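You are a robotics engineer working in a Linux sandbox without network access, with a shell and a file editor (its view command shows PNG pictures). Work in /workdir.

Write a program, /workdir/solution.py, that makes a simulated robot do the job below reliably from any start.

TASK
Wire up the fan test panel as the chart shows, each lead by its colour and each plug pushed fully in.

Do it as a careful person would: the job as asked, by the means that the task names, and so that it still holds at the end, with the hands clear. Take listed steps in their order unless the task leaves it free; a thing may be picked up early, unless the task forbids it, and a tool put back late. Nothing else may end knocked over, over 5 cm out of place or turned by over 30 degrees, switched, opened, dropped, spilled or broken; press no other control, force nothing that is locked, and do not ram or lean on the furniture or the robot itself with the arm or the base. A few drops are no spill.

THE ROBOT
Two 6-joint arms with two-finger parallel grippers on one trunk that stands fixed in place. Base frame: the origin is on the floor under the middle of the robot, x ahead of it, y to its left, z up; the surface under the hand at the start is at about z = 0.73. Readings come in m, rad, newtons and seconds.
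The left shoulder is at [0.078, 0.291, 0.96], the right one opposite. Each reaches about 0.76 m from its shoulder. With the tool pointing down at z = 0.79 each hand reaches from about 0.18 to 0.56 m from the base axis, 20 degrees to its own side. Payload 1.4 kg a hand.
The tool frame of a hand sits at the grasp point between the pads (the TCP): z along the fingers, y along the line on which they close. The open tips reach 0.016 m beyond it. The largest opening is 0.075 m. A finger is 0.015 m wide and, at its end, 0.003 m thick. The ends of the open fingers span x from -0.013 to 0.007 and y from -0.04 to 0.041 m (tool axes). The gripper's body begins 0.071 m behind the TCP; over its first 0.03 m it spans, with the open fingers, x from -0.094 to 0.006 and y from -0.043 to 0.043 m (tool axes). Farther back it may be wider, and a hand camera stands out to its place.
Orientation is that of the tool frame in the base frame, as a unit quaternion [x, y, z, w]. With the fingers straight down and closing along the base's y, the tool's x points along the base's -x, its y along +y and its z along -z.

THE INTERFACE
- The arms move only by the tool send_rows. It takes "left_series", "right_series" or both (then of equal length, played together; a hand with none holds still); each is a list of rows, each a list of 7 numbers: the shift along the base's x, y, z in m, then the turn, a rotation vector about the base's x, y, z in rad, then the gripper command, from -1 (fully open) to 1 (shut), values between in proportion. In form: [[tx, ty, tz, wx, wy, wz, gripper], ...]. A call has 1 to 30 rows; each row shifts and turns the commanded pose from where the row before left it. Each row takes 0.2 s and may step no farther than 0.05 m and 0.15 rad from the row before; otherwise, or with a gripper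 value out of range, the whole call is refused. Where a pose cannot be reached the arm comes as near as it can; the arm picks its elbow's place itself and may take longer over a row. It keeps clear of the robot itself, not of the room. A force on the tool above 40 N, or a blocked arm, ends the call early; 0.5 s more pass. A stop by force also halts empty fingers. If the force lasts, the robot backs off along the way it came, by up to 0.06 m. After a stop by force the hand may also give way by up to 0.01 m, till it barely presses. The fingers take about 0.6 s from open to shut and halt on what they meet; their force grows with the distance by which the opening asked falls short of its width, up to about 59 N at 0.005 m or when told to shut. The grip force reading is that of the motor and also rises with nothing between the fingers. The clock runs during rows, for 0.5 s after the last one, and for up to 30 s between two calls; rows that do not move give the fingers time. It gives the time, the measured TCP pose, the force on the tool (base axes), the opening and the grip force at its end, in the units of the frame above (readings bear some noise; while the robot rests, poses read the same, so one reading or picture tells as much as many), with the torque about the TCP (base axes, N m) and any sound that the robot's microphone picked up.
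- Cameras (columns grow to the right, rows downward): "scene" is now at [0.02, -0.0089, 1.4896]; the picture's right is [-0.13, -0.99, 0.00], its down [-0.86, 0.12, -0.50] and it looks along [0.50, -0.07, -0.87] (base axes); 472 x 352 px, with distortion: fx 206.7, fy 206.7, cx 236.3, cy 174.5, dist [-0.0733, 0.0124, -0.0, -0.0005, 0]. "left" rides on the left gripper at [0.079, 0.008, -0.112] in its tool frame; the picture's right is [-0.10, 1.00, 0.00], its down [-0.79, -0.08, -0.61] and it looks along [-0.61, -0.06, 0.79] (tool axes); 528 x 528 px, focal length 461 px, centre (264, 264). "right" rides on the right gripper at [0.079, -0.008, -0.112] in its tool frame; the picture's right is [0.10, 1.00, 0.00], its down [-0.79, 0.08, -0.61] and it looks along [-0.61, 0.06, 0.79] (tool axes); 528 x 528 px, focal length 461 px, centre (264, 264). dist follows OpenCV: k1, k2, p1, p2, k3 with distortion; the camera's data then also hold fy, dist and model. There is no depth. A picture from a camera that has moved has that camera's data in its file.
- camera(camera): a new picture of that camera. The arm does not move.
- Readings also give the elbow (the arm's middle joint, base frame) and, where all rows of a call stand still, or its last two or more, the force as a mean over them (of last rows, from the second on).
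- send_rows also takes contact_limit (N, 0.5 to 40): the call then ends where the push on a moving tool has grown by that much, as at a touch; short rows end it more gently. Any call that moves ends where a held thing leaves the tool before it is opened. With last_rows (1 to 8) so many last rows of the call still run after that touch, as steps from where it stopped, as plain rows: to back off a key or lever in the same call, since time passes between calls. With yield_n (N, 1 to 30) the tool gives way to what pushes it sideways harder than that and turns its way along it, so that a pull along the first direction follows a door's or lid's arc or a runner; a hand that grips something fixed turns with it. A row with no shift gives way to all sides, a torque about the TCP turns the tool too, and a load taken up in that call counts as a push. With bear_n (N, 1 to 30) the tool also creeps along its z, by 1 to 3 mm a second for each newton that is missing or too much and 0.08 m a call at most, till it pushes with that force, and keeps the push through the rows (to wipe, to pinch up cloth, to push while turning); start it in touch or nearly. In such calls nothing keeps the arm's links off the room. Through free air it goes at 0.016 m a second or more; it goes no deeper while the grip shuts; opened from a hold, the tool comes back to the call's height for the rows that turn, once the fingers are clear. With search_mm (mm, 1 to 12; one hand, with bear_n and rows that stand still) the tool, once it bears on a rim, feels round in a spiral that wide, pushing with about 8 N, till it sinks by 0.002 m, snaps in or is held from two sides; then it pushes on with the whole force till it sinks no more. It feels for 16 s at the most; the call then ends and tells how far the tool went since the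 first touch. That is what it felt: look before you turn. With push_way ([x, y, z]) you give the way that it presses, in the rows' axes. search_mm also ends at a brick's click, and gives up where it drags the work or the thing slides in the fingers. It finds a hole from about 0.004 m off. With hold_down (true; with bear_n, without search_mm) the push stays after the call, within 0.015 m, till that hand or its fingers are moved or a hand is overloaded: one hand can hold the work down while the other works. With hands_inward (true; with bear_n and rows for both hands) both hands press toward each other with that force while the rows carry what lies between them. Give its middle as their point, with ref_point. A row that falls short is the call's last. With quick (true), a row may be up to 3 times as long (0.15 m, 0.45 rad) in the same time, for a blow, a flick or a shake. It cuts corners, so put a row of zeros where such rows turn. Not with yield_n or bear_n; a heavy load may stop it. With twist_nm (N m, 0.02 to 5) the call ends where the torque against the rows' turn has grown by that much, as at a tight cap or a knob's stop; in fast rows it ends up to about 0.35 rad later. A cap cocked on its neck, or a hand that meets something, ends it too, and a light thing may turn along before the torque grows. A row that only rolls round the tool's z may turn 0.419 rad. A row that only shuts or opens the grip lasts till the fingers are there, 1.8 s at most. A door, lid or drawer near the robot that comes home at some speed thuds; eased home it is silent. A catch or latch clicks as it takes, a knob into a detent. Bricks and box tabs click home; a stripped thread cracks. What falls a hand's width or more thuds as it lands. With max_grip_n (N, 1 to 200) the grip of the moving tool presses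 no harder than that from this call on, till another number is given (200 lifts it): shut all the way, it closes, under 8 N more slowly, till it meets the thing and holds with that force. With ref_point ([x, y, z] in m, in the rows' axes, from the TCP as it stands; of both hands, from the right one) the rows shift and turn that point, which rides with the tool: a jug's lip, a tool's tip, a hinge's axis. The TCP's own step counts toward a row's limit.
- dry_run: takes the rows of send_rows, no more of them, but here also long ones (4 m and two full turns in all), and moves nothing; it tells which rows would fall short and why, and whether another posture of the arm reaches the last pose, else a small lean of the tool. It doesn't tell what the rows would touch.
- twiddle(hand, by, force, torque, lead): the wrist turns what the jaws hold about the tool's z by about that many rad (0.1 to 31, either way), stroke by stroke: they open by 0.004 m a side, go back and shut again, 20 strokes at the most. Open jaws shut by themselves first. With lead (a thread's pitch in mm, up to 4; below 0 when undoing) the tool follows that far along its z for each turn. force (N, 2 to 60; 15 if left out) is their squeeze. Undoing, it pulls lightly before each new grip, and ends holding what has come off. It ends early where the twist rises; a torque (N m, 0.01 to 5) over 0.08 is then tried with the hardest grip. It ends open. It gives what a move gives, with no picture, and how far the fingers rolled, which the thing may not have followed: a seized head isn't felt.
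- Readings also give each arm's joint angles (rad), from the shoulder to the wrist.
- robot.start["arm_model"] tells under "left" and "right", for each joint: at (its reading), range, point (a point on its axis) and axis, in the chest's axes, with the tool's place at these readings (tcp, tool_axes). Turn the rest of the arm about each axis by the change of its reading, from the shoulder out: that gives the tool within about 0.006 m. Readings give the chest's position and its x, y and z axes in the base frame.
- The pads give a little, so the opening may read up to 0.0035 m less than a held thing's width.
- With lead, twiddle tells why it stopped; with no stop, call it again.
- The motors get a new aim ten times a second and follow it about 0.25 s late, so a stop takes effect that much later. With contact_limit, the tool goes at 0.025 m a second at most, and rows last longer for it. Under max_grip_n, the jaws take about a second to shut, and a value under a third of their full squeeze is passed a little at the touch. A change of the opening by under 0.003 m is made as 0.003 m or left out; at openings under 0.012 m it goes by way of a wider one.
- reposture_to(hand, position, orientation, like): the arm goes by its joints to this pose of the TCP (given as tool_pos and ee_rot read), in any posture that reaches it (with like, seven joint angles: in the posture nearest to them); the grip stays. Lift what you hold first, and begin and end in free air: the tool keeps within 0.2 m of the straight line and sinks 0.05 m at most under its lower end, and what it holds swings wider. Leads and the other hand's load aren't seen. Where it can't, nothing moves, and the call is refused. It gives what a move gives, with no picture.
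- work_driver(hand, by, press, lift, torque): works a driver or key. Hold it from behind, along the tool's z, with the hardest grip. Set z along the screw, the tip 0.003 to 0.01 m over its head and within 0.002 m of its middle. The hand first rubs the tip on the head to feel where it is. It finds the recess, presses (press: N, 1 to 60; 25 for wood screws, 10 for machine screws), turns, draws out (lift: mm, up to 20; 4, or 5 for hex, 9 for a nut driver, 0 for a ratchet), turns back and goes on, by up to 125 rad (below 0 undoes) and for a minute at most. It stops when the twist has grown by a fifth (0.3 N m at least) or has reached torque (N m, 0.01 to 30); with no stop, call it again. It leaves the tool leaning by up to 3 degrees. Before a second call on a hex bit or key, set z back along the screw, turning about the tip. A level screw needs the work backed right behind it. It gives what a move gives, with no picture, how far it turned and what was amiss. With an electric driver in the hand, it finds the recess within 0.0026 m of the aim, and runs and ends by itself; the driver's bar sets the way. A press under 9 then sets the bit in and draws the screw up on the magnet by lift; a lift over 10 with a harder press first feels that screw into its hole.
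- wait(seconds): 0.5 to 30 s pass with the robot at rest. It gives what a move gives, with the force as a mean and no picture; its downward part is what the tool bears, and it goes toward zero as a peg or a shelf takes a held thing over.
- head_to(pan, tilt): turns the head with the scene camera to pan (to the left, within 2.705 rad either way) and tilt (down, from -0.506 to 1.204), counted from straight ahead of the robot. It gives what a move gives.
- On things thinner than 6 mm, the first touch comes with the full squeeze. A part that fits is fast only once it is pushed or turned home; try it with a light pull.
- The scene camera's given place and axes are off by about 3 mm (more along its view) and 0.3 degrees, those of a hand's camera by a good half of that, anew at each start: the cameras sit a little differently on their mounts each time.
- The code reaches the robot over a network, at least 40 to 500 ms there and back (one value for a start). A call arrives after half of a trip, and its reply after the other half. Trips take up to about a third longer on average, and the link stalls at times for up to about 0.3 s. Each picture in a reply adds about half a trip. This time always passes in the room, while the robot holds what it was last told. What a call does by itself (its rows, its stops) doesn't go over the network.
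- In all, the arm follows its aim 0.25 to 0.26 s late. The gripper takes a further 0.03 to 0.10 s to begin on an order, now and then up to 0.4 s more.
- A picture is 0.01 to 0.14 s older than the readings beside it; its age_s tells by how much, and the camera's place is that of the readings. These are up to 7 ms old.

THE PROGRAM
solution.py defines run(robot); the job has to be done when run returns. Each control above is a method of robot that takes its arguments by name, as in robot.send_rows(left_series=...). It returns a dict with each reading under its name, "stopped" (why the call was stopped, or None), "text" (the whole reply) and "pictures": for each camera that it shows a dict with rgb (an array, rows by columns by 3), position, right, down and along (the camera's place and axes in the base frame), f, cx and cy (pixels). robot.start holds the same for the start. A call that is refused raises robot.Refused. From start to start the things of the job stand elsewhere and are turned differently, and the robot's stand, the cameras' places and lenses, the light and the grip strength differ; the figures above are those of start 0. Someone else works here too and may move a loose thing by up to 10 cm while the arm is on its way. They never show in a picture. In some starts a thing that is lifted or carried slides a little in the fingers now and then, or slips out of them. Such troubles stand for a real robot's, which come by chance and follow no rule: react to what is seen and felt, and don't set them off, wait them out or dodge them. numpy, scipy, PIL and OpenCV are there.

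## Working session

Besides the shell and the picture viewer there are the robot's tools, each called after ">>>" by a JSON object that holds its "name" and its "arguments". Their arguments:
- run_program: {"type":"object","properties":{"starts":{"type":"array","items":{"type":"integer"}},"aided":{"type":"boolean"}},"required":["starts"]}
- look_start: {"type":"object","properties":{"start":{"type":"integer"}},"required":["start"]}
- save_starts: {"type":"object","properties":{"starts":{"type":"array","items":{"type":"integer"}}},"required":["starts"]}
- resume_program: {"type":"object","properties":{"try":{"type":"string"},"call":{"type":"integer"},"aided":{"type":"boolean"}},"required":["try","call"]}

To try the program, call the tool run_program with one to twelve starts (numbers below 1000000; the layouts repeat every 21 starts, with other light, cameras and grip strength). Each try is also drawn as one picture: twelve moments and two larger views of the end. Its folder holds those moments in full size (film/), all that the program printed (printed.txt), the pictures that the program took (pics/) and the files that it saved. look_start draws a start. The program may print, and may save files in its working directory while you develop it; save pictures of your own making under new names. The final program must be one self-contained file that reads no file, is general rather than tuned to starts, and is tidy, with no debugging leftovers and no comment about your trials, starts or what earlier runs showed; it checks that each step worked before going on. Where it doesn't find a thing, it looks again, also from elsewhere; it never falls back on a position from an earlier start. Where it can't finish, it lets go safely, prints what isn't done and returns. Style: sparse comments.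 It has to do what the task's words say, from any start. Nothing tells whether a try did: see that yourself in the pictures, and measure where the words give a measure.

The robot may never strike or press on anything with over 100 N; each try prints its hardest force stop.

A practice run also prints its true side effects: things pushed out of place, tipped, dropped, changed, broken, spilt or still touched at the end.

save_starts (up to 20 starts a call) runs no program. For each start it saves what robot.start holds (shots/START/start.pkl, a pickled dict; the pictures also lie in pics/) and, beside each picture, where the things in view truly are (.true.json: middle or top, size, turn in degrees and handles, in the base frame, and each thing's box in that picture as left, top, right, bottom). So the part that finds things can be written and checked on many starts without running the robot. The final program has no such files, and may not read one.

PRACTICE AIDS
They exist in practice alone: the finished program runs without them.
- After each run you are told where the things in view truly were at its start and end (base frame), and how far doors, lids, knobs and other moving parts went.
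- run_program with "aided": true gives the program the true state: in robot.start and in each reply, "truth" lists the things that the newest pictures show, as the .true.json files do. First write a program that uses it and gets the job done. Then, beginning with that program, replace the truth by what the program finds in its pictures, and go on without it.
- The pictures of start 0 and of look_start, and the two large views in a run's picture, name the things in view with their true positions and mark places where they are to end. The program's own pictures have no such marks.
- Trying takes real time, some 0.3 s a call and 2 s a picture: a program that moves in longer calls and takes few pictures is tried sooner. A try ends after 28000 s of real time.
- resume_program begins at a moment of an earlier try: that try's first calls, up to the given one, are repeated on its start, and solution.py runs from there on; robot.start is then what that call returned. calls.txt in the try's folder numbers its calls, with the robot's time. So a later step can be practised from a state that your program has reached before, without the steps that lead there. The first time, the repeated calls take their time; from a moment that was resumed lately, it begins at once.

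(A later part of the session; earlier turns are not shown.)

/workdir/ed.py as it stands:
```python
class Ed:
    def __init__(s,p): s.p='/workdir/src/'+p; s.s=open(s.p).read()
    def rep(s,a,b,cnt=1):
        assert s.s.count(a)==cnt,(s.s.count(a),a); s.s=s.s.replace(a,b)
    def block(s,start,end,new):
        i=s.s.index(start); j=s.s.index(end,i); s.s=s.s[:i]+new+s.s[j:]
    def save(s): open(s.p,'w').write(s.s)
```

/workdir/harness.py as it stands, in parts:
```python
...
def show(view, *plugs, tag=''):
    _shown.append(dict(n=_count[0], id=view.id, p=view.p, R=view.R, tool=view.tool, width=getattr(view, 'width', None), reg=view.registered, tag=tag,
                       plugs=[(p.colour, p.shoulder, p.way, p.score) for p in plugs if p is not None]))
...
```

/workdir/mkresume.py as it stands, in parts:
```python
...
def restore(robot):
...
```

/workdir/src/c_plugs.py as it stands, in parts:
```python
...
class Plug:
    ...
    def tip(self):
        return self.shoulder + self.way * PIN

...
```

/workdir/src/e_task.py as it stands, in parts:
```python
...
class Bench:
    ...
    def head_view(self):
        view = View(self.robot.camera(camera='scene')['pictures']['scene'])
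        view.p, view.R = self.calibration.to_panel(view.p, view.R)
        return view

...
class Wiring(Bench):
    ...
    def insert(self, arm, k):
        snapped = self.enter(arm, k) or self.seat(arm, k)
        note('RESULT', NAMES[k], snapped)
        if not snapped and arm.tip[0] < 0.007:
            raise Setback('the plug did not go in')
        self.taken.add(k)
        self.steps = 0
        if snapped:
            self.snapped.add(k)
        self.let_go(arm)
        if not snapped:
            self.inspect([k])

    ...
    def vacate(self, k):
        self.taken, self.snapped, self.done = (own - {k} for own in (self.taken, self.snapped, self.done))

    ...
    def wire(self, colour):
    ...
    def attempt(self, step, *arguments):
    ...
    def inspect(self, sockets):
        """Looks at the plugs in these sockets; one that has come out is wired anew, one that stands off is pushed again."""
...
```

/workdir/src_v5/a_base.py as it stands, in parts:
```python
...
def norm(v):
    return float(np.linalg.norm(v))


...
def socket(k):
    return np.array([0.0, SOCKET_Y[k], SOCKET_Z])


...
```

```bash
cd /workdir && python3 - <<'E'
from ed import Ed
e=Ed('e_task.py')
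e.rep("        if not snapped and arm.tip[0] < 0.007:\n","        if not snapped and (arm.tip[0] < 0.007 or norm((arm.tip - socket(k))[1:]) > 0.009):\n")
e.save()
E
cat > x8.py <<'E'
def run(robot):
    job = restore(robot); job.steps = job.failures = 0; job.pulls = []
    if 3 in job.taken and len(job.taken) == 4:
        job.inspect([3]); job.wire('white'); job.inspect(sorted(job.taken))
    elif 8 in job.taken and 8 not in job.snapped:
        job.vacate(8); job.attempt(job.refresh); job.attempt(job.draw_out, 'yellow'); job.wire('yellow'); job.inspect(sorted(job.taken))
    else:
        job.wire('yellow'); job.inspect([0, 2, 4, 8])
    print(sorted(job.done))
    show(job.head_view(), tag='end')
E
time python3 mkresume.py 016_start2:132,016_start12:263,016_start14:267 x8.py
```

```text
replay ends at 132 send_rows
replay ends at 263 send_rows
replay ends at 267 send_rows
4086486
real	3m12.294s
user	2m53.454s
sys	0m8.106s
```

>>> {"name": "resume_program", "arguments": {"try": "016_start2", "call": 132, "aided": true}}

```text
start 2: the program ran to its end; ended at 451 s after 102 calls; force stops 6, the hardest at 40 N; side effects: none; picture: runs/022_start2/film.png
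truly, at the start (base frame, m): yellow test lead middle [0.346, 0.46, 0.733]; yellow test plug middle [0.48, 0.452, 0.736], turned -108.0 degrees; yellow test plug middle [0.46, 0.387, 0.736], turned -108.0 degrees; red test lead middle [0.316, 0.264, 0.733]; red test plug middle [0.449, 0.288, 0.736], turned -94.0 degrees; red test plug middle [0.444, 0.22, 0.736], turned -94.0 degrees; green test lead middle [0.266, 0.125, 0.734]; green test plug middle [0.401, 0.137, 0.736], turned -100.0 degrees; green test plug middle [0.39, 0.07, 0.736], turned -102.0 degrees; black test lead middle [0.347, 0.082, 0.733]; black test plug middle [0.482, 0.069, 0.736], turned -110.0 degrees; black test plug middle [0.458, 0.006, 0.736], turned -110.0 degrees; white test lead middle [0.35, -0.074, 0.733]; white test plug middle [0.479, -0.033, 0.736], turned -87.0 degrees; white test plug middle [0.482, -0.101, 0.736], turned -87.0 degrees; blue test lead middle [0.3, -0.278, 0.733]
truly, at the end (base frame, m): yellow test lead middle [0.346, 0.46, 0.733]; yellow test plug middle [0.48, 0.452, 0.736], turned -108.0 degrees; yellow test plug middle [0.46, 0.387, 0.736], turned -108.0 degrees; red test lead middle [0.316, 0.264, 0.733]; red test plug middle [0.449, 0.288, 0.736], turned -94.0 degrees; red test plug middle [0.444, 0.22, 0.736], turned -94.0 degrees; green test lead middle [0.289, -0.101, 0.734]; green test plug middle [0.327, 0.079, 0.736], turned -24.0 degrees; green test plug middle [0.444, -0.172, 0.737], turned -82.0 degrees; black test lead middle [0.411, -0.231, 0.75]; black test plug middle [0.536, -0.195, 0.772], turned -90.0 degrees; black test plug middle [0.535, -0.305, 0.772], turned -90.0 degrees; white test lead middle [0.502, 0.114, 0.771]; white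 test plug middle [0.536, 0.155, 0.772], turned 90.0 degrees; white test plug middle [0.536, -0.035, 0.772], turned -90.0 degrees; blue test lead middle [0.3, -0.278, 0.733]
state off by 0.0005744562646537734
[3, 7, 11, 13]
```

>>> {"name": "resume_program", "arguments": {"try": "016_start12", "call": 263, "aided": true}}

```text
start 12: the program ran to its end; ended at 525 s after 115 calls; force stops 3, the hardest at 40 N; side effects: none; picture: runs/023_start12/film.png
truly, at the start (base frame, m): yellow test lead middle [0.318, 0.306, 0.733]; yellow test plug middle [0.403, 0.366, 0.736], turned -93.0 degrees; yellow test plug middle [0.481, 0.293, 0.736], turned -83.0 degrees; red test lead middle [0.336, 0.292, 0.734]; red test plug middle [0.466, 0.328, 0.736], turned -90.0 degrees; red test plug middle [0.467, 0.26, 0.736], turned -90.0 degrees; green test lead middle [0.272, 0.165, 0.733]; green test plug middle [0.407, 0.174, 0.736], turned -101.0 degrees; green test plug middle [0.394, 0.111, 0.736], turned -97.0 degrees; black test lead middle [0.352, 0.051, 0.733]; black test plug middle [0.473, 0.111, 0.736], turned -75.0 degrees; black test plug middle [0.486, 0.045, 0.736], turned -78.0 degrees; white test lead middle [0.339, -0.113, 0.733]; white test plug middle [0.448, -0.032, 0.736], turned -75.0 degrees; white test plug middle [0.47, -0.097, 0.736], turned -63.0 degrees; blue test lead middle [0.269, -0.136, 0.734]
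truly, at the end (base frame, m): yellow test lead middle [0.451, 0.068, 0.769]; yellow test plug middle [0.535, 0.165, 0.772], turned -90.0 degrees; yellow test plug middle [0.536, -0.025, 0.772], turned -89.0 degrees; red test lead middle [0.379, 0.147, 0.739]; red test plug middle [0.43, 0.263, 0.736], turned 168.0 degrees; red test plug middle [0.45, 0.253, 0.737], turned 146.0 degrees; green test lead middle [0.415, 0.028, 0.749]; green test plug middle [0.536, 0.125, 0.772], turned -90.0 degrees; green test plug middle [0.536, -0.065, 0.772], turned -90.0 degrees; black test lead middle [0.421, -0.216, 0.758]; black test plug middle [0.536, -0.145, 0.772], turned -90.0 degrees; black test plug middle [0.536, -0.255, 0.771], turned 36.0 degrees; white test lead middle [0.452, 0.137, 0.752]; white test plug middle [0.536, 0.205, 0.772], turned -90.0 degrees; white test plug middle [0.536, 0.015, 0.772], turned -91.0 degrees; blue test lead middle [0.398, 0.076, 0.734]
state off by 0.0002449489742783163
[3, 4, 5, 7, 8, 9, 11, 13]
```

```bash
cd /workdir && ls && ls runs | tail -20 && grep -E 'pull|seat|PUSH|DRAW|HOIST|SETBACK' runs/022_start2/notes.txt | cut -c1-220 | head -60
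```

```text
back.pkl
build.py
cal.pkl
det.pkl
ed.py
ends.py
g1.py
g10.py
g11.py
g12.py
g13.py
g14.py
g15.py
g16.py
g17.py
g18.py
g19.py
g2.py
g20.py
g21.py
g22.py
g23.py
g24.py
g25.py
g26.py
g27.py
g28.py
g29.py
g3.py
g30.py
g31.py
g32.py
g33.py
g34.py
g35.py
g36.py
g37.py
g38.py
g39.py
g4.py
g40.py
g41.py
g42.py
g43.py
g44.py
g45.py
g46.py
g47.py
g48.py
g49.py
g5.py
g50.py
g51.py
g52.py
g53.py
g54.py
g55.py
g56.py
g57.py
g58.py
g59.py
g6.py
g60.py
g61.py
g62.py
g63.py
g64.py
g65.py
g66.py
g67.py
g68.py
g69.py
g7.py
g70.py
g71.py
g72.py
g73.py
g74.py
g75.py
g76.py
g77.py
g8.py
g9.py
harness.py
kin.py
lags.pkl
look.py
mkresume.py
mont.py
o32.txt
obs.pkl
pan.py
pics
plugobs.pkl
r1.py
r2.py
r3.py
replay.py
reshow.py
runs
seg.sh
shots
sm.sh
solution.py
src
src_v1
src_v2
src_v3
src_v4
src_v5
start0
summ.py
t1.py
timeline.py
truthlib.py
undefined.py
v
x1.py
x2.py
x3.py
x4.py
x5.py
x6.py
x7.py
x8.py
015_start8
016_start10
016_start11
016_start12
016_start13
016_start14
016_start15
016_start2
016_start3
016_start4
016_start5
016_start6
016_start9
017_start2
018_start2
019_start2
020_start14
021_start14
022_start2
023_start12
PUSH AGAIN 1 0.002
seat 23 tip [12.05 -0.2   0.15] 
seat 21 tip [12.06 -0.07 -0.33] 
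seat 27 tip [12.23 -0.69  0.26] 
seat 22 tip [11.84 -1.01  0.39] 
seat 31 tip [12.15  0.07  0.15] 
seat 34 tip [11.95 -0.07  0.21] 
pull 6 tip [ 8.55 -0.47 -1.02]
pull 10 tip [ 7.08 -0.98 -2.25]
pull 14 tip [ 5.34 -1.14 -2.94]
pull 18 tip [-83.2    2.58 -46.27]
SETBACK the plug does not go home
seat 23 tip [13.05 -0.97  0.17] snap
```

```bash
cd /workdir && wc -l src/*.py && cat src/e_task.py
```

```text
  309 src/a_base.py
  261 src/b_panel.py
  328 src/c_plugs.py
  273 src/d_arm.py
  769 src/e_task.py
 1940 total
PITCH = np.radians(34)
OPENING = 0.026
SKEWS = 0.0, 0.3, -0.3
CARRY_Z = 0.085
CORD_REACH = 0.3
TOUCH = 5.0
# How far the arm gives under a push without its readings showing it, in m for each newton.
FLEX = 0.00028
# A plug jams when its tail rides high, and the wrist gives that way under the push.
NOSE_UP = unit(X + 0.03 * Z)
# Pushes in the order they are tried: the force ahead, the shares of it that bear down, the sway sideways.
PUSHES = [(23, np.linspace(-0.04, 0.24, 6), 0), (21, np.linspace(0.1, 0.4, 12), 3.5), (27, [0.15] * 3, 0),
          (22, np.linspace(0.2, -0.2, 12), 3.5), (31, [0.2] * 3, 0), (34, [0.05] * 3, 0)]
FIRST_LOOKS = [(-0.15, 0.25, 0.15, 30), (-0.15, 0.14, 0.17, 15), (-0.11, 0.2, 0.09, 30), (-0.15, 0.22, 0.17, 15),
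               (-0.15, 0.28, 0.17, 20), (-0.15, 0.17, 0.16, 25), (-0.15, 0.26, 0.17, 15), (-0.15, 0.195, 0.17, 20)]


class Hold:
    """A way for an arm to hold a lead: by the barrel, or by the cord at a length behind the shoulder.

    skew is the hand's yaw against the plug's; the pads turn the plug into line as they shut.
    """

    def __init__(self, arm, pitch=PITCH, skew=0.0, length=None):
        self.arm, self.pitch, self.skew, self.length = arm, pitch, skew, length
        self.opening = 0.016 if length else max(OPENING, 0.02 + 0.022 * abs(np.sin(skew)))

    @property
    def shut(self):
        return Hold(self.arm, self.pitch, np.pi * round(self.skew / np.pi), self.length)

    def pose(self, plug, up=0.0, back=0.0):
        shift = up * Z - back * heading(plug.yaw)
        if self.length:
            R = attitude(plug.yaw + self.skew, self.pitch)
            p = plug.shoulder - heading(plug.yaw) * self.length - R @ (FINGER[4] + FINGER[5]) / 2
            return np.r_[p[:2], 0.014] + shift, R
        offset = np.array([-0.017, 0, 0.0105]) + np.array([0.02, 0, 0.004]) * (PITCH - self.pitch)
        p = plug.points(turn(Z * self.skew) @ offset - X * BARREL / 2)
        return p + shift, attitude(plug.yaw + self.skew, self.pitch * (1 - np.cos(self.skew) * plug.tilt / PITCH))

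    @property
    def hanging(self):
        """How high the hand has to rise for the plug to come clear of the other leads."""
        return self.length + PIN if self.length else CARRY_Z - 0.017

    def laying(self, plug):
        """Poses that lay the held plug down there; a hanging one touches first and is drawn back."""
        if self.length:
            return [self.pose(plug, self.hanging * t + 0.005, -0.01 - 0.6 * self.length * t) for t in (1, 0.5, 0)] + [self.pose(plug, 0.005)]
        return [self.pose(plug, up) for up in (self.hanging, 0.03, 0.001)]

    def fits(self, plug, boxes):
        return (min(clearance(self.pose(plug, up), self.opening, boxes) for up in (0, 0.015)) > 0.004
                and clearance(self.pose(plug), self.opening, PANEL[1:2]) > (0.004 if self.pitch == PITCH else 0.018)
                and self.arm.reaches(self.pose(plug), self.pose(plug, self.hanging)))


def plug_pose(held, tip):
    """The tool's pose in which the held plug points at the panel with its pin ending there."""
    R = attitude(0, PITCH)
    R = turn(np.cross(R @ held.way, NOSE_UP)) @ R
    return tip - R @ held.tip, R


def plug_boxes(k):
    """Boxes round a wired plug's barrel and its stiff tail."""
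    return [socket(k) + np.array([[-length, -half, -half], [0, half, half]]) for length, half in ((BARREL, RADIUS), (0.05, 0.0035))]


def overhung(k, plug):
    """How nearly a plug in this socket would have its cord hang over a loose plug."""
    return np.exp(-((plug.middle[1] - SOCKET_Y[k]) / 0.04) ** 2) * ramp(plug.middle[0], -0.16, -0.1)


def hindrance(sockets, plug):
    """How much a lead wired to these sockets would lie in the way of a loose plug."""
    middle, half = SOCKET_Y[sockets].mean(), abs(np.diff(SOCKET_Y[sockets])[0]) / 2
    angles = np.linspace(0, np.pi, 40)
    loop = np.c_[-0.03 - np.sqrt(max(0.19 ** 2 - half ** 2, 0.001)) * np.sin(angles), middle + half * np.cos(angles)]
    apart = np.linalg.norm(loop - plug.middle[:2], axis=1).min()
    beside = ramp(plug.middle[0], -0.09, -0.05) * ramp(abs(plug.middle[1] - SOCKET_Y[sockets]).min(), 0.09, 0.05)
    return max(np.exp(-(apart / 0.03) ** 2), 0.8 * beside) + 0.3 * (abs(plug.middle[1] - middle) < half)


def hoisting(arm, start, landing):
    """Poses that raise a lead by its plug till the other one hangs free, and let that down at the landing."""
    def at(x, y, z, pitch):
        return np.array([x, y, z]), attitude(0, pitch)

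    for top, y in itertools.product((0.47, 0.42), np.linspace(start, landing, 4)):
        poses = [at(-0.12, y, 0.25, PITCH), at(-0.12, y, top, 1.05), at(-0.07, landing, top, 1.05),
                 at(-0.16, landing, 0.33, 0.85), at(-0.17, landing, 0.2, PITCH)]
        if arm.reaches(*poses):
            return poses
    return None


class Bench:
    """What the robot knows of the panel and the leads, and how it looks for more."""

    def __init__(self, robot):
        self.robot = robot
        chest = np.array(robot.start['chest position'])
        chains = {side: Chain(robot.start['arm_model'][side], chest) for side in ('left', 'right')}
        self.calibration = Calibration(chains)
        self.arms = [Arm(robot, side, chain, self.calibration) for side, chain in chains.items()]
        self.lettering = Lettering()
        self.chart = None
        self.taken, self.snapped, self.done = set(), set(), set()
        self.places, self.tried, self.laid, self.trapped = {}, [], None, {}
        self.steps, self.failures, self.pulls = 0, 0, []

    @property
    def boxes(self):
        return PANEL + [WALL] + [box for k in self.taken for box in plug_boxes(k)]

    def sockets(self, colour):
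        return [k for k, own in enumerate(self.chart) if own == colour]

    def free_sockets(self, colour):
        return [k for k in self.sockets(colour) if k not in self.taken]

    def together(self, rows, settle=0):
        count = max(map(len, rows)) + settle
        reply = self.robot.send_rows(**{arm.side + '_series': own + arm.still(count - len(own))
                                        for arm, own in zip(self.arms, rows)})
        for arm in self.arms:
            arm.take_in(reply)

    def rest_joints(self, arm):
        return arm.chain.inverse(np.array([0.27, 0.47 * arm.sign, 1.02]), attitude(0, 0.25), arm.chain.at)

    def park(self, arm):
        if not arm.parked:
            goal = self.calibration.pose(arm.side, self.rest_joints(arm), np.zeros(2))
            arm.move(*arm.route(goal, self.boxes))
            arm.parked = True

    def use(self, arm):
        for other in self.arms:
            if other is not arm:
                self.park(other)

    def nearest_arms(self, place):
        side = self.calibration.to_base(place, np.eye(3))[0][1]
        return sorted(self.arms, key=lambda arm: -arm.sign * side)

    def head_view(self):
        view = View(self.robot.camera(camera='scene')['pictures']['scene'])
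        view.p, view.R = self.calibration.to_panel(view.p, view.R)
        return view

    def find_panel(self):
        self.together([arm.rows_to(self.rest_joints(arm)) for arm in self.arms])
        for pan, tilt in ((0.0, 0.9), (0.2, 0.8), (-0.2, 0.8), (0.0, 0.7), (0.35, 0.9), (0.1, 1.0)):
            self.robot.head_to(pan=pan, tilt=tilt)
            view = View(self.robot.camera(camera='scene')['pictures']['scene'])
            score, origin, yaw = locate_panel(view)
            note('panel', score, origin * 1000, yaw)
            self.calibration.x[:4] = *origin, yaw
            view.p, view.R = self.calibration.to_panel(view.p, view.R)
            self.chart = read_chart(view) if score > 0.1 else None
            if self.chart:
                return self.note_places(view)
        raise Setback('the panel or its chart was not found')

    def note_places(self, view):
        """Rough places of the loose plugs from a head picture; the table's rim and the robot's shadows count for less."""
        for arm in self.arms:
            hand = view.project(hand_points(*arm.pose, arm.width)).astype(np.int32)
            cv2.fillConvexPoly(view.free, cv2.convexHull(hand), 0)
        for colour in {self.chart[k] for k in range(len(NAMES)) if k not in self.taken}:
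            plugs = find_plugs(view, colour, self.boxes, (-0.1, 0.03), (0.2, 0.54))
            for plug in plugs:
                plug.score *= ramp(abs(plug.middle[1]), 0.7, 0.4) * ramp(plug.middle[0], -0.4, -0.18)
            self.places[colour] = sorted(plugs, key=lambda plug: -plug.score)[:4]
            note(colour, *[np.r_[plug.middle[:2] * 1000, np.degrees(plug.yaw), plug.score] for plug in self.places[colour]])
        show(view, *[plug for plugs in self.places.values() for plug in plugs[:2]], tag='scene')

    def calibrate(self):
        """Both hands look at the panel from several sides, till each has made it out three times."""
        shots = {arm: [] for arm in self.arms}
        middle = -self.calibration.x[1]
        for count, (x, y, z, pitch) in enumerate(FIRST_LOOKS):
            self.together([arm.rows((np.array([x, y * arm.sign + middle / 2, z]), attitude(0, np.radians(pitch))), grip=GAP * (count == 0))
                           for arm in self.arms], settle=2)
            for arm, own in shots.items():
                own.append(arm.shoot())
                if count == 1:
                    arm.mount = locate_fingers([shot[:2] for shot in own], arm.mount)
                if count:
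                    own[:] = [shot for shot in own[::-1] if not self.look(arm, shot).registered]
            if all(count + 1 - len(own) >= 3 for own in shots.values()):
                return

    def look(self, arm, shot=None):
        view = arm.look(self.lettering, shot)
        if view.registered and len(view.empty) >= 3 and not self.taken and not arm.held:
            self.lettering.learn(view)
        show(view)
        return view

    def overview_pose(self, arm, place):
        out = self.calibration.to_base(place, np.eye(3))[0] - arm.chain.points[0]
        for share, pitch, back in itertools.product((0, 0.5, 1), (0, 10, 20), (0.06, 0.02, 0.1, -0.02)):
            yaw = share * np.arctan2(out[1], out[0])
            p = place - heading(yaw) * (back + 0.003 * pitch)
            pose = np.array([min(p[0], -0.1), min(p[1], 0.55), 0.165]), attitude(yaw, np.radians(pitch))
            if arm.reaches(pose) and clearance(pose, GAP, self.boxes) > 0.015:
                return pose
        return None

    def overview(self, arms, place):
        """A view from above by the first of these arms that gets there."""
        for arm in arms:
            pose = self.overview_pose(arm, place)
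            if pose:
                self.use(arm)
                arm.move(*arm.route(pose, self.boxes), grip=GAP, settle=1)
                return self.look(arm)
        return None

    def tries_at(self, plug):
        return sum(old.colour == plug.colour and norm(old.middle - plug.middle) < 0.015 for old in self.tried)

    def survey(self, colour, arms, place):
        """Looks from above for loose plugs of that colour. Gives the view and the plugs."""
        view = self.overview(arms, place)
        plugs = lying_plugs(view, colour, self.boxes, place, 0.17) if view else []
        note('found', colour, *[np.r_[plug.middle * 1000, np.degrees(plug.yaw), plug.score] for plug in plugs])
        show(view, *plugs, tag='lying ' + colour) if view else None  # dev
        plugs = [plug for plug in plugs if plug.score > 0.7 * plugs[0].score][:len(self.free_sockets(colour))]
        others = [old for old in self.places[colour] if all(norm(old.middle - plug.middle) > 0.025 for plug in plugs)]
        for old in others:
            if len(plugs) == len(self.free_sockets(colour)):
                old.score = 0.0
            elif norm(old.middle - place) < 0.12:
                old.score *= 0.4
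        self.places[colour] = plugs + [old for old in others if old.score > 0.12]
        return view, [plug for plug in plugs if self.tries_at(plug) < 4]

    def refresh(self):
        for arm in self.arms:
            self.park(arm)
        self.note_places(self.head_view())

    def search_places(self, colour):
        """Where to look for a lead's plugs: where they last were, where the head sees them, then everywhere."""
        for fresh in (False, True):
            if fresh:
                self.refresh()
            hints = list(self.places[colour])
            while hints:
                near = [plug for plug in hints if norm(plug.middle - hints[0].middle) < 0.12][:2]
                hints = [plug for plug in hints if plug not in near]
                yield np.mean([plug.middle for plug in near], 0), near
        for y, x in itertools.product(np.arange(0.5, -0.51, -0.125), (-0.06, -0.22)):
            if all(abs(y - SOCKET_Y[k]) < 0.42 for k in self.taken.intersection(self.sockets(colour))):
                yield np.array([x, y, AXIS_Z]), []

    def socket_gaps(self, view, sockets):
        """For each of these sockets in full view, how far its plug stands off the face; infinite if it is empty."""
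        gaps = {}
        for k in sockets if view.registered else []:
            if k in view.empty:
                gaps[k] = np.inf
            elif (view.at(view.project(socket(k) - np.outer([0, 0.02, 0.04], X)), view.free) > 0.99).all():
                fit = fit_plug(view, Plug(self.chart[k], socket(k) - 0.002 * X, X), [0.004, 0.0004, 0.0004, 0.02, 0.02], False)
                if fit and fit.score > 0.7:
                    gaps[k] = -fit.shoulder[0]
        note('gaps', {NAMES[k]: round(gap * 1000, 1) for k, gap in gaps.items()})
        return gaps


class Wiring(Bench):
    # Planning

    def traps(self, wired, colour):
        """Whether a wired lead lies over another one that is too short to reach its own sockets if they link."""
        own = SOCKET_Y[self.sockets(wired)]
        return (abs(own.mean() - SOCKET_Y[self.sockets(colour)].mean()) > 0.33
                and any(own.min() - 0.03 < plug.middle[1] < own.max() + 0.03 for plug in self.places[colour][:2]))

    def order(self):
        """The leads in the order in which they get least in each other's way. Black and white are hard to see in a heap."""
        def cost(first, later):
            way = [plug.middle[1] for plug in self.places[first][:2]] + list(SOCKET_Y[self.sockets(first)])
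            return (1 if later in HUES else 3) * (self.traps(first, later) + sum(
                hindrance(self.sockets(first), plug) + 0.2 * (min(way) < plug.middle[1] < max(way)) for plug in self.places[later][:2]))

        costs = {pair: cost(*pair) for pair in itertools.permutations(COLOURS, 2)}
        return min(itertools.permutations(COLOURS), key=lambda order: sum(map(costs.get, itertools.combinations(order, 2))))

    def can_insert(self, arm, k):
        return arm.reaches(*((socket(k) + [x, 0, 0.01], attitude(0, PITCH)) for x in (-0.028, -0.072)), margin=0.12)
< truncated lines 303-468 >
...f} mm')
        back = next((back for back in (0.06, 0.04, 0.02) if arm.reaches(hold.pose(plug, 0.01, back), hold.pose(plug, hold.hanging, back))), 0)
        arm.move(hold.pose(plug, 0.012, back), hold.pose(plug, hold.hanging, back), step=0.02)
        show(self.look(arm), tag='drawn')  # dev
        if arm.width < 0.001:
            raise Setback('the cord has left the fingers')

    def check_held(self, arm):
        """Looks at the plug in the hand, since it may have slid."""
        view = self.look(arm)
        if arm.width < 0.009:
            raise Setback('the plug has left the fingers')
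        guess = arm.grasped.out_of(*view.tool)
        fit = fit_plug(view, guess, [0.0012, 0.0005, 0.0012, 0.01, 0.02], False)
        wide = fit_plug(view, guess, [0.003, 0.0005, 0.004, 0.01, 0.12], False)
        note('fits', fit and fit.score, wide and wide.score, wide and (wide.tip - guess.tip) * 1000)
        if wide and wide.score > max(0.5, fit.score + 0.25 if fit else 0):
            fit, arm.grasped = wide, wide.into(*view.tool)
            note('SLID', (wide.tip - guess.tip) * 1000)
        show(view, fit, tag='held')
        if not fit or fit.score < 0.52:
            raise Setback('the plug sits badly in the fingers')
        arm.held = fit.into(*view.tool)
        note('held', arm.held.shoulder * 1000, arm.held.way, 'tip', arm.tip * 1000)
        return view

    def carry(self, arm, goal):
        """Poses that take what the hand holds over the wired leads to above the goal, clear of the sockets."""
        p, R = arm.pose
        start, above = ((np.array([min(p[0], -0.1), p[1], max(p[2], CARRY_Z)]), R) for p, R in ((p, R), goal))
        start = start if arm.reaches(start, margin=0.0) else (p, R)
        return [start] + arm.route(above if arm.reaches(above, margin=0.0) else goal, self.boxes, start)

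    def put_down(self, hold, spot):
        poses = hold.shut.laying(spot)
        hold.arm.haul(*self.carry(hold.arm, poses[0]), poses[0])
        hold.arm.move(*poses[1:], step=0.03)
        self.let_go(hold.arm)
        self.places[spot.colour].insert(0, spot)

    def let_go(self, arm):
        """Opens the fingers and draws them off by the first way that is within reach."""
        p, R = arm.pose
        arm.held, arm.push = None, np.zeros(6)
        arm.send(arm.rows_to(arm.q, grip=OPENING - 0.002) + arm.still(2))
        inward = 0.03 * np.sign(self.calibration.to_panel(arm.chain.points[0], R)[0][1] - p[1])
        for back, aside in ((1, 0), (0, 0), (1, inward)):
            poses = (p + R @ [0.008, 0, -0.02] * [back, back, 1], R), (np.r_[p[:2] + [-0.02 * back, aside], max(p[2], 0.05) + 0.045], R)
            if arm.reaches(*poses, margin=0.0):
                return arm.move(*poses, step=0.025)

    def approach(self, arm, k):
        """Ends with the pin just before the socket, the shoulder's backlash taken up the way the push will load it."""
        goal = plug_pose(arm.held, socket(k) + [-0.006, 0, -0.004])
        side = np.sign((self.calibration.to_base(*goal)[0] - arm.chain.points[0])[1])
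        return [(goal[0] + [-0.03, 0.005 * side, 0.01], goal[1]), (goal[0] + [-0.008, 0.004 * side, 0], goal[1]), goal]

    def slide_held(self, arm, view, distance):
        """Moves the estimate of the held plug along the line of sight, where the picture tells least."""
        ray = arm.tip - view.p
        shift = (ray / ray[0] * distance) @ arm.pose[1]
        arm.held, arm.grasped = (Plug(plug.colour, plug.shoulder + shift, plug.way) for plug in (arm.held, arm.grasped))

    def drive(self, arm, k, depth, force, shares=PUSHES[0][1], sway=0.0):
        """Pushes the plug along the socket's axis, rocking it to free a jam. Tells whether it snapped."""
        base, rest = (arm.lead(*plug_pose(arm.held, socket(k) + X * x), arm.q)[0] for x in (depth + FLEX * force, depth))
        rows = [row for n, share in enumerate(shares) for row in arm.loaded(base, force, sway * np.sin(n * np.pi / 3), -share * force)]
        return 'snap' in arm.send(rows + arm.loaded(rest, 1.0) + arm.still(1))[1]

    def touch(self, arm, goal):
        """Sets the pin on the face at the goal."""
        aim = goal
        for tolerance in (0.0016, 0.002, 0.0025, 0.004):
            self.check_held(arm)
            if abs((attitude(0, PITCH) @ arm.held.way)[2]) > 0.25:
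                raise Setback('the plug has turned in the fingers')
            arm.steer(aim)
            arm.press(TOUCH)
            view = self.check_held(arm)
            note('touch', (arm.tip - goal) * 1000)
            off = arm.tip[1] - goal[1]
            if view.registered and abs(off) < tolerance:
                arm.slide(goal[2])
                return view
            aim = aim - 0.3 * Y * np.clip(off, -0.003, 0.003)
            arm.press(0.0)
        raise Setback('the pin cannot be aimed')

    def enter(self, arm, k):
        """Gets the pin into the socket's mouth. Tells whether it has snapped home already."""
        poses = self.approach(arm, k)
        arm.haul(*self.carry(arm, poses[0]), poses[0])
        for offset in ([0, 0], [0, -0.8], [0, 1.5], [1.8, 0], [-1.8, 0], [0, -2.2]):
            arm.move(*self.approach(arm, k)[1:])
            view = self.touch(arm, socket(k) + np.r_[0, offset[0], offset[1] - 0.4] / 1000)
            touched = arm.tip[0]
            snapped = self.drive(arm, k, 0.006, 13)
            note('test', NAMES[k], 'touched', touched * 1000, 'tip', (arm.tip - socket(k)) * 1000, snapped)
            if snapped or arm.tip[0] > min(touched + 0.0035, 0.0065):
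                return snapped
            self.slide_held(arm, view, float(np.clip(0.001 - touched, -0.002, 0.002)))
        raise Setback('the pin did not find the socket')

    def seat(self, arm, k):
        """Pushes in one way after another till the plug snaps home."""
        for push in PUSHES:
            snapped = self.drive(arm, k, 0.01, *push)
            off = arm.tip - socket(k)
            note('seat', push[0], 'tip', off * 1000, 'snap' * snapped)
            if snapped or off[0] < 0.003 or norm(off[1:]) > 0.009:
                break
        return snapped

    def insert(self, arm, k):
        snapped = self.enter(arm, k) or self.seat(arm, k)
        note('RESULT', NAMES[k], snapped)
        if not snapped and (arm.tip[0] < 0.007 or norm((arm.tip - socket(k))[1:]) > 0.009):
            raise Setback('the plug did not go in')
        self.taken.add(k)
        self.steps = 0
        if snapped:
            self.snapped.add(k)
        self.let_go(arm)
        if not snapped:
            self.inspect([k])

    def inserting_arm(self, k):
        return next((arm for arm in self.nearest_arms(socket(k)) if self.can_insert(arm, k)), self.nearest_arms(socket(k))[0])

    def take_wired(self, arm, k, gap=0.0):
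        """Takes hold of a plug that sits in its socket."""
        plug = Plug(self.chart[k], socket(k) - X * gap, X)
        p, R = Hold(arm).pose(plug)
        self.use(arm)
        arm.move(*arm.route((p + [-0.02, 0, 0.045], R), self.boxes), grip=OPENING - 0.002, settle=1)
        self.look(arm)
        arm.reach((p + R @ [0.008, 0, -0.02], R), (p, R), step=0.015)
        own = plug.into(*arm.pose)
        arm.set_grip(0)
        if not 0.0105 < arm.width < 0.0133:
            self.let_go(arm)
            raise Setback('the fingers missed the wired plug')
        arm.held = arm.grasped = Plug(plug.colour, own.shoulder * [1, 0, 1], own.way)

    def pull_out(self, arm, k):
        self.pulls.append(k)
        for force in range(6, 31, 4):
            base = arm.lead(*plug_pose(arm.held, socket(k) + X * (0.011 - FLEX * force)), arm.q)[0]
            arm.send(arm.loaded(base, -force, 0.0, 0.1 * force) + arm.still(1))
            note('pull', force, 'tip', (arm.tip - socket(k)) * 1000)
            if arm.tip[0] < -0.003 - FLEX * force:
                self.vacate(k)
                arm.move(self.approach(arm, k)[0])
                return self.check_held(arm)
        arm.move(plug_pose(arm.held, socket(k) + X * PIN))
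        self.let_go(arm)
        raise Setback('the plug does not come out')

    def vacate(self, k):
        self.taken, self.snapped, self.done = (own - {k} for own in (self.taken, self.snapped, self.done))

    def push_home(self, k, gap):
        """Pushes a plug that sticks once more. If that is no help, a cord may be caught behind it, so it is laid down anew."""
        arm = self.inserting_arm(k)
        self.take_wired(arm, k, gap)
        before = arm.tip[0]
        if self.seat(arm, k) or k in self.snapped and arm.tip[0] < before + 0.002 and gap < 0.0035:
            self.snapped.add(k)
            self.done.add(k)
        elif self.pulls.count(k) < 2:
            self.pull_out(arm, k)
            raise Setback('the plug does not go home')
        self.let_go(arm)

    def hoist(self, arm, start, landing):
        note('HOIST', landing.colour, landing.shoulder * 1000)
        arm.haul(*hoisting(arm, start, landing.middle[1]), film=self.film)
        self.places[landing.colour], self.trapped[landing.colour] = [landing], False

    def draw_out(self, colour):
        """Frees a lead's buried loose plug: the wired one is pulled out, lifted high and put back."""
        k, = self.taken.intersection(self.sockets(colour))
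        arm, self.tried = self.inserting_arm(k), []
        start = next((plug.middle[1] for plug in self.places[colour] if abs(plug.middle[1] - SOCKET_Y[k]) < 0.2), SOCKET_Y[k])
        note('DRAW', colour, start * 1000)
        landing = self.landing(colour, start, arm, k)
        if not landing:
            raise Setback('the lead cannot be lifted')
        self.take_wired(arm, k)
        self.pull_out(arm, k)
        self.hoist(arm, start, landing)
        self.insert(arm, k)

    def advance(self, colour):
        """One step with a lead: a plug goes into its socket, or to a place from which it can."""
        view, plugs = self.spot(colour)
        free = self.free_sockets(colour)
        plug, k = self.pairing(plugs, free, lambda plug: 0.5 * min(cover(view, plug), 2) + 0.3 * self.tries_at(plug))
        if self.laid and self.laid[1] in free:
            plug, k = next(((plug, self.laid[1]) for plug in plugs if norm(plug.middle - self.laid[0].middle) < 0.05), (plug, k))
        self.trapped.setdefault(colour, any(self.traps(self.chart[m], colour) for m in self.taken))
        direct, self.laid = self.inserting_hold(plug, k, SKEWS), None
        hold, held = self.choose_hold(view, plug, k, direct)
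        spot = None if hold is direct else self.handy_spot(plug, hold, k)
        lift = self.trapped[colour] and len(free) == 2 and not hold.length and not hold.shut.skew
        landing = lift and self.landing(colour, plug.middle[1], hold.arm, k)
        (self.pinch if hold.length else self.pick)(hold, held)
        self.places[colour].remove(plug)
        if landing:
            self.hoist(hold.arm, plug.middle[1], landing)
        if spot:
            note('MOVE', colour, NAMES[k], 'by cord' if hold.length else 'by barrel', spot.shoulder * 1000)
            self.put_down(hold, spot)
            self.laid = spot, k
        else:
            self.insert(hold.arm, k)
        self.failures = 0

    def wire(self, colour):
        self.steps = self.failures = 0
        for _ in range(16):
            free = len(self.free_sockets(colour))
            if not free or self.steps > 8:
                return
            if free == 1 and self.steps >= 6:
                self.attempt(self.draw_out, colour)
                self.steps = self.failures = 0
            else:
                self.steps += 1
                self.attempt(self.advance, colour)

    def film(self):  # dev
        show(self.head_view(), tag='film')  # dev

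    def recover(self):
        """Lays down whatever a hand holds and lifts the hand."""
        for arm in self.arms:
            p, R = arm.pose
            if arm.grip == 0 and arm.width > 0.001 and p[2] > 0.03:
                for x, own in itertools.product((min(p[0], -0.12), -0.1, p[0], p[0] + 0.04), (R, attitude(0, 0.23))):
                    poses = (np.r_[x, p[1:]], own), (np.r_[x, p[1], 0.021], own)
                    if arm.reaches(*poses, margin=0.0) and clearance(poses[1], OPENING, PANEL) > 0:
                        arm.send(arm.rows(*poses, step=0.03))
                        break
            if arm.held:
                lying = arm.held.out_of(*arm.pose)
                self.places[lying.colour].insert(0, Plug(lying.colour, lying.shoulder, lying.way, 1.0))
            if arm.grip == 0 and arm.width > 0.001 or arm.pose[0][2] < 0.08:
                self.let_go(arm)
            arm.held = None

    def attempt(self, step, *arguments):
        try:
            return step(*arguments)
        except Setback as setback:
            note('SETBACK', setback)
            self.failures += 1
            if isinstance(setback, Caught) and self.tried:
                self.trapped[self.tried[-1].colour] = True
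        try:
            self.recover()
        except Setback as setback:
            note('SETBACK in recovery', setback)

    def inspect(self, sockets):
        """Looks at the plugs in these sockets; one that has come out is wired anew, one that stands off is pushed again."""
        gaps, self.done = {}, self.done - set(sockets)
        for k, aside in itertools.product(sockets, (0.02, -0.02, 0.05)):
            if k not in gaps:
                place = socket(k) - 0.04 * X - aside * Y
                view = self.attempt(self.overview, self.nearest_arms(place), place)
                gaps = {**(self.socket_gaps(view, sockets) if view else {}), **gaps}
                show(view, tag='inspect') if view else None  # dev
        for k in sockets:
            if gaps.get(k) == np.inf:
                self.vacate(k)
            elif k in self.snapped and gaps.get(k, 0) < 0.0023:
                self.done.add(k)
            else:
                note('PUSH AGAIN', NAMES[k], gaps.get(k))
                self.attempt(self.push_home, k, max(gaps.get(k, 0.003), 0))

    def work(self):
        self.find_panel()
        self.calibrate()
        order = self.order()
        note('ORDER', order)
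        for _ in range(4):
            for colour in order:
                if self.free_sockets(colour) and self.taken:
                    self.attempt(self.refresh)
                self.wire(colour)
            self.inspect(sorted(self.taken))
            if len(self.done) == len(NAMES):
                break
        for arm in self.arms:
            self.attempt(self.park, arm)
        show(self.head_view(), tag='end')  # dev


def run(robot):
    job = Wiring(robot)
    try:
        job.work()
    except Setback as setback:
        print('Stopped:', setback)
    missing = [name for k, name in enumerate(NAMES) if k not in job.done]
    print('Not done: ' + ', '.join(missing) if missing else 'All leads are wired.')
```

```bash
cd /workdir && sed -n 300,472p src/e_task.py
```

```text
        arms = [arm for arm in self.nearest_arms((plug.middle + socket(k)) / 2) if self.can_insert(arm, k)]
        holds = (Hold(arm, PITCH, skew) for skew in skews for arm in sorted(arms, key=lambda arm: arm.parked))
        return next((hold for hold in holds if hold.fits(plug, self.boxes)), None)

    def pairing(self, plugs, sockets, trouble=lambda plug: 0.0):
        """Which plug goes first, and where: one that is easy to take, and so that the other is neither crossed nor dragged."""
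        def cost(pair):
            plug, k = pair
            total = trouble(plug) + 0.4 * (not self.inserting_hold(plug, k)) + 0.2 * norm(plug.shoulder - socket(k))
            others = [other for other in plugs + self.places[plug.colour] if norm(other.middle - plug.middle) > 0.025]
            for other, m in itertools.product(others[:1], set(sockets) - {k}):
                side = plug.middle[1] - other.middle[1]
                total += 0.6 * (side * (SOCKET_Y[k] - SOCKET_Y[m]) < 0) + 0.1 * (side * (SOCKET_Y[k] - other.middle[1]) < 0)
                total += 0.2 * (norm(other.shoulder - socket(k)) > CORD_REACH) + 0.8 * overhung(k, other)
            return total

        return min(itertools.product(plugs, sockets), key=cost)

    def spot(self, colour):
        """A view with loose plugs of that colour in it, and those plugs."""
        for place, hints in self.search_places(colour):
            arms = self.nearest_arms(place)
            if hints:
                plug, k = self.pairing([Plug(colour, hint.shoulder, X) for hint in hints], self.free_sockets(colour))
                hold = self.inserting_hold(plug, k)
                arms.sort(key=lambda arm: not hold or arm is not hold.arm)
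                place = place + Y * 0.03 * ((len(self.tried) + 1) % 3 - 1) * bool(self.tries_at(hints[0]))
            view, plugs = self.survey(colour, arms, place)
            if plugs:
                return view, plugs
        self.tried, self.steps = [], self.steps + 2
        raise Setback(f'no loose {colour} plug was found')

    def spots(self, plug, hold, near):
        """Places on the table, within the cord's reach of these sockets, where the hold can lay the plug."""
        grid = mesh(np.arange(-0.17, -0.05, 0.02), np.arange(-0.44, 0.45, 0.02), AXIS_Z).reshape(-1, 3)
        grid = [p for p in grid if all(norm(p - socket(k)) < CORD_REACH + 0.04 for k in near)]
        hold = hold.shut
        for yaw in (1.3, 1.9) if hold.skew else (0.0, 0.6):
            spots = [Plug(plug.colour, p, heading(np.sign(plug.yaw) * yaw), 1.0) for p in grid]
            spots = [spot for spot in spots if hold.fits(spot, self.boxes) and hold.arm.reaches(hold.laying(spot)[0])]
            if spots:
                return spots
        return []

    def handy(self, spots, k):
        """Those of the spots from which a plug can go straight to socket k, even if it comes to lie a little off."""
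        return [spot for spot in spots if all(self.inserting_hold(Plug(spot.colour, spot.shoulder + [dx, dy, 0], heading(yaw)), k)
                                              for dx, dy, yaw in ((0.01, 0.02, -0.2), (-0.01, -0.02, 0.2)))] or spots

    def clearest(self, arm, spots, target):
        """Of the spots about the one nearest to the target, that with the least lying on it."""
        if not spots:
            raise Setback('no place to put the plug down')
        nearest = min(spots, key=lambda spot: norm(spot.shoulder - target))
        spots = [spot for spot in spots if abs(spot.shoulder[1] - nearest.shoulder[1]) < 0.14]
        view = self.overview([arm], np.mean([spot.middle for spot in spots], 0))
        if view is None:
            return nearest
        lead = np.where(view.free > 0, clutter(view), 0.2)

        def cost(spot):
            patch = view.project(spot.points(mesh(np.arange(-0.05, 0.02, 0.002), np.arange(-0.028, 0.029, 0.002), -0.003)))
            own = sum(overhung(k, spot) for k in self.taken.intersection(self.sockets(spot.colour)))
            return view.at(patch, lead, 0.2).mean() + 0.1 * norm(spot.shoulder - nearest.shoulder) + 0.1 * own

        best = min(spots, key=cost)
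        show(view, best, tag='spot')
        return best

    def handy_spot(self, plug, hold, k):
        """A place to lay the plug on its way to socket k."""
        spots = self.spots(plug, hold, [m for m in self.sockets(plug.colour) if m in self.taken or m == k])
        return self.clearest(hold.arm, self.handy(spots, k), (plug.shoulder + socket(k) - 0.1 * X) / 2)

    def landing(self, colour, start, arm, k):
        """Where a hoisted lead's loose plug is to come down, if the held one goes to socket k."""
        spots = [Plug(colour, np.array([-0.1, y, AXIS_Z]), X, 1.0) for y in SOCKET_Y[k] + np.arange(-0.2, 0.21, 0.02)]
        spots = [spot for spot in spots if hoisting(arm, start, spot.middle[1])]
        other, = set(self.sockets(colour)) - {k}
        return self.clearest(arm, self.handy(spots, other), socket(k) - 0.1 * X) if spots else None

    def cord_hold(self, view, plug, k):
        """A hold on the plug's cord where that lies free, and the plug as if the cord were straight from there."""
        useless = set()
        for again in (False, True):
            if again:
                place = trace_cord(view, plug)[-1]
                view = self.overview(self.nearest_arms(place), place) or view
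            stretches = list(free_stretches(view, plug))
            first = 3 * self.failures % max(len(stretches), 1)
            for skew, (length, straight) in itertools.product((0.0, 0.5, -0.5, np.pi), stretches[first:] + stretches[:first]):
                for arm, pitch in itertools.product(self.nearest_arms(plug.middle), (0.23, 0.0, PITCH)):
                    hold = Hold(arm, pitch, skew, length)
                    if (arm, pitch, hold.shut.skew) not in useless and hold.fits(straight, self.boxes):
                        if self.spots(plug, hold, [k]):
                            show(view, plug, straight, tag='cord')
                            return hold, straight
                        useless.add((arm, pitch, hold.shut.skew))
        return None

    def choose_hold(self, view, plug, k, direct):
        """How to take the plug: by the barrel, or by the cord if the barrel is covered. What has failed is varied."""
        covered, tries = cover(view, plug), self.failures
        by_cord = tries % 3 != 2 if covered > 1 else tries % 2 == 1 if covered > 0.4 else tries % 3 == 2
        note('PLAN', plug.colour, plug.shoulder * 1000, np.degrees(plug.yaw), NAMES[k], 'by cord' * int(by_cord), 'try', tries, 'cover', covered)
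        holds = (Hold(arm, pitch, skew) for skew in SKEWS + (0.6, -0.6, np.pi)
                 for arm in self.nearest_arms(plug.middle) for pitch in (PITCH, 0.25, 0.0))
        hold = direct or next((hold for hold in holds if hold.fits(plug, self.boxes) and self.spots(plug, hold, [k])), None)
        hold, held = (self.cord_hold(view, plug, k) if by_cord or not hold else None) or (hold, plug)
        self.tried.append(plug)
        if not hold:
            raise Setback('no hand gets at the plug')
        note('HOLD', hold.arm.side, hold.pitch, hold.skew, hold.length)
        return hold, held

    # Handling

    def pick(self, hold, plug):
        arm = hold.arm
        self.use(arm)
        way = arm.route(hold.pose(plug, 0.065), self.boxes)
        for _ in range(3):
            arm.move(*way, hold.pose(plug, 0.025), grip=hold.opening, settle=1)
            view = self.look(arm)
            fit = refit(view, plug)
            show(view, fit, tag='hover')
            if fit is None:
                raise Setback('the plug is not where it was seen')
            note('hover', fit.score, (fit.shoulder - plug.shoulder) * 1000, np.degrees(wrap(fit.yaw - plug.yaw)), 'tilt', np.degrees(fit.tilt))
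            settled = norm(fit.shoulder - plug.shoulder) < 0.007 and norm(fit.way - plug.way) < 0.12
            plug, way = fit, []
            if settled:
                break
        arm.reach(hold.pose(plug, 0.012), hold.pose(plug), step=0.012)
        own = plug.into(*arm.pose)
        arm.set_grip(0)
        arm.held = arm.grasped = Plug(plug.colour, own.shoulder * [1, 0, 1], unit(own.way * [1, 0, 1]))
        if not 0.0105 < arm.width < 0.0133:
            raise Setback(f'the grip reads {arm.width * 1000:.1f} mm')
        back = next((back for back in (0.025, 0.012) if arm.reaches(hold.pose(plug, 0, back), hold.pose(plug, hold.hanging, back))), 0)
        arm.move(hold.pose(plug, 0.008, back), hold.pose(plug, hold.hanging, back), step=0.025)
        self.check_held(arm)

    def pinch(self, hold, plug):
        """Takes the cord and draws its plug out from under whatever lies on it."""
        arm = hold.arm
        self.use(arm)
        arm.move(*arm.route(hold.pose(plug, 0.065), self.boxes), hold.pose(plug, 0.03), grip=hold.opening, settle=1)
        view = self.look(arm)
        across = np.arange(-0.014, 0.0141, 0.0005)
        patch = plug.points(mesh(np.linspace(-0.006, 0.006, 5) - hold.length, across, 0))
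        profile = gaussian_filter1d(view.at(view.project(patch), colours(view).of[plug.colour] * view.free).mean(0)[:, 0], 3)
        show(view, plug, tag='hover cord')
        note('cord', profile.max(), across[profile.argmax()] * 1000)
        if profile.max() < 0.4:
            raise Setback('the cord is not where it was seen')
        plug = Plug(plug.colour, plug.points(Y * across[np.argmax(profile - 20 * abs(across))]), plug.way)
        arm.reach(hold.pose(plug, 0.012), hold.pose(plug), step=0.012)
        arm.set_grip(0)
        note('pinched', arm.width * 1000)
        if not 0.001 < arm.width < 0.006:
            raise Setback(f'the grip on the cord reads {arm.width * 1000:.1f} mm')
        back = next((back for back in (0.06, 0.04, 0.02) if arm.reaches(hold.pose(plug, 0.01, back), hold.pose(plug, hold.hanging, back))), 0)
        arm.move(hold.pose(plug, 0.012, back), hold.pose(plug, hold.hanging, back), step=0.02)
        show(self.look(arm), tag='drawn')  # dev
        if arm.width < 0.001:
            raise Setback('the cord has left the fingers')

    def check_held(self, arm):
        """Looks at the plug in the hand, since it may have slid."""
        view = self.look(arm)
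        if arm.width < 0.009:
```

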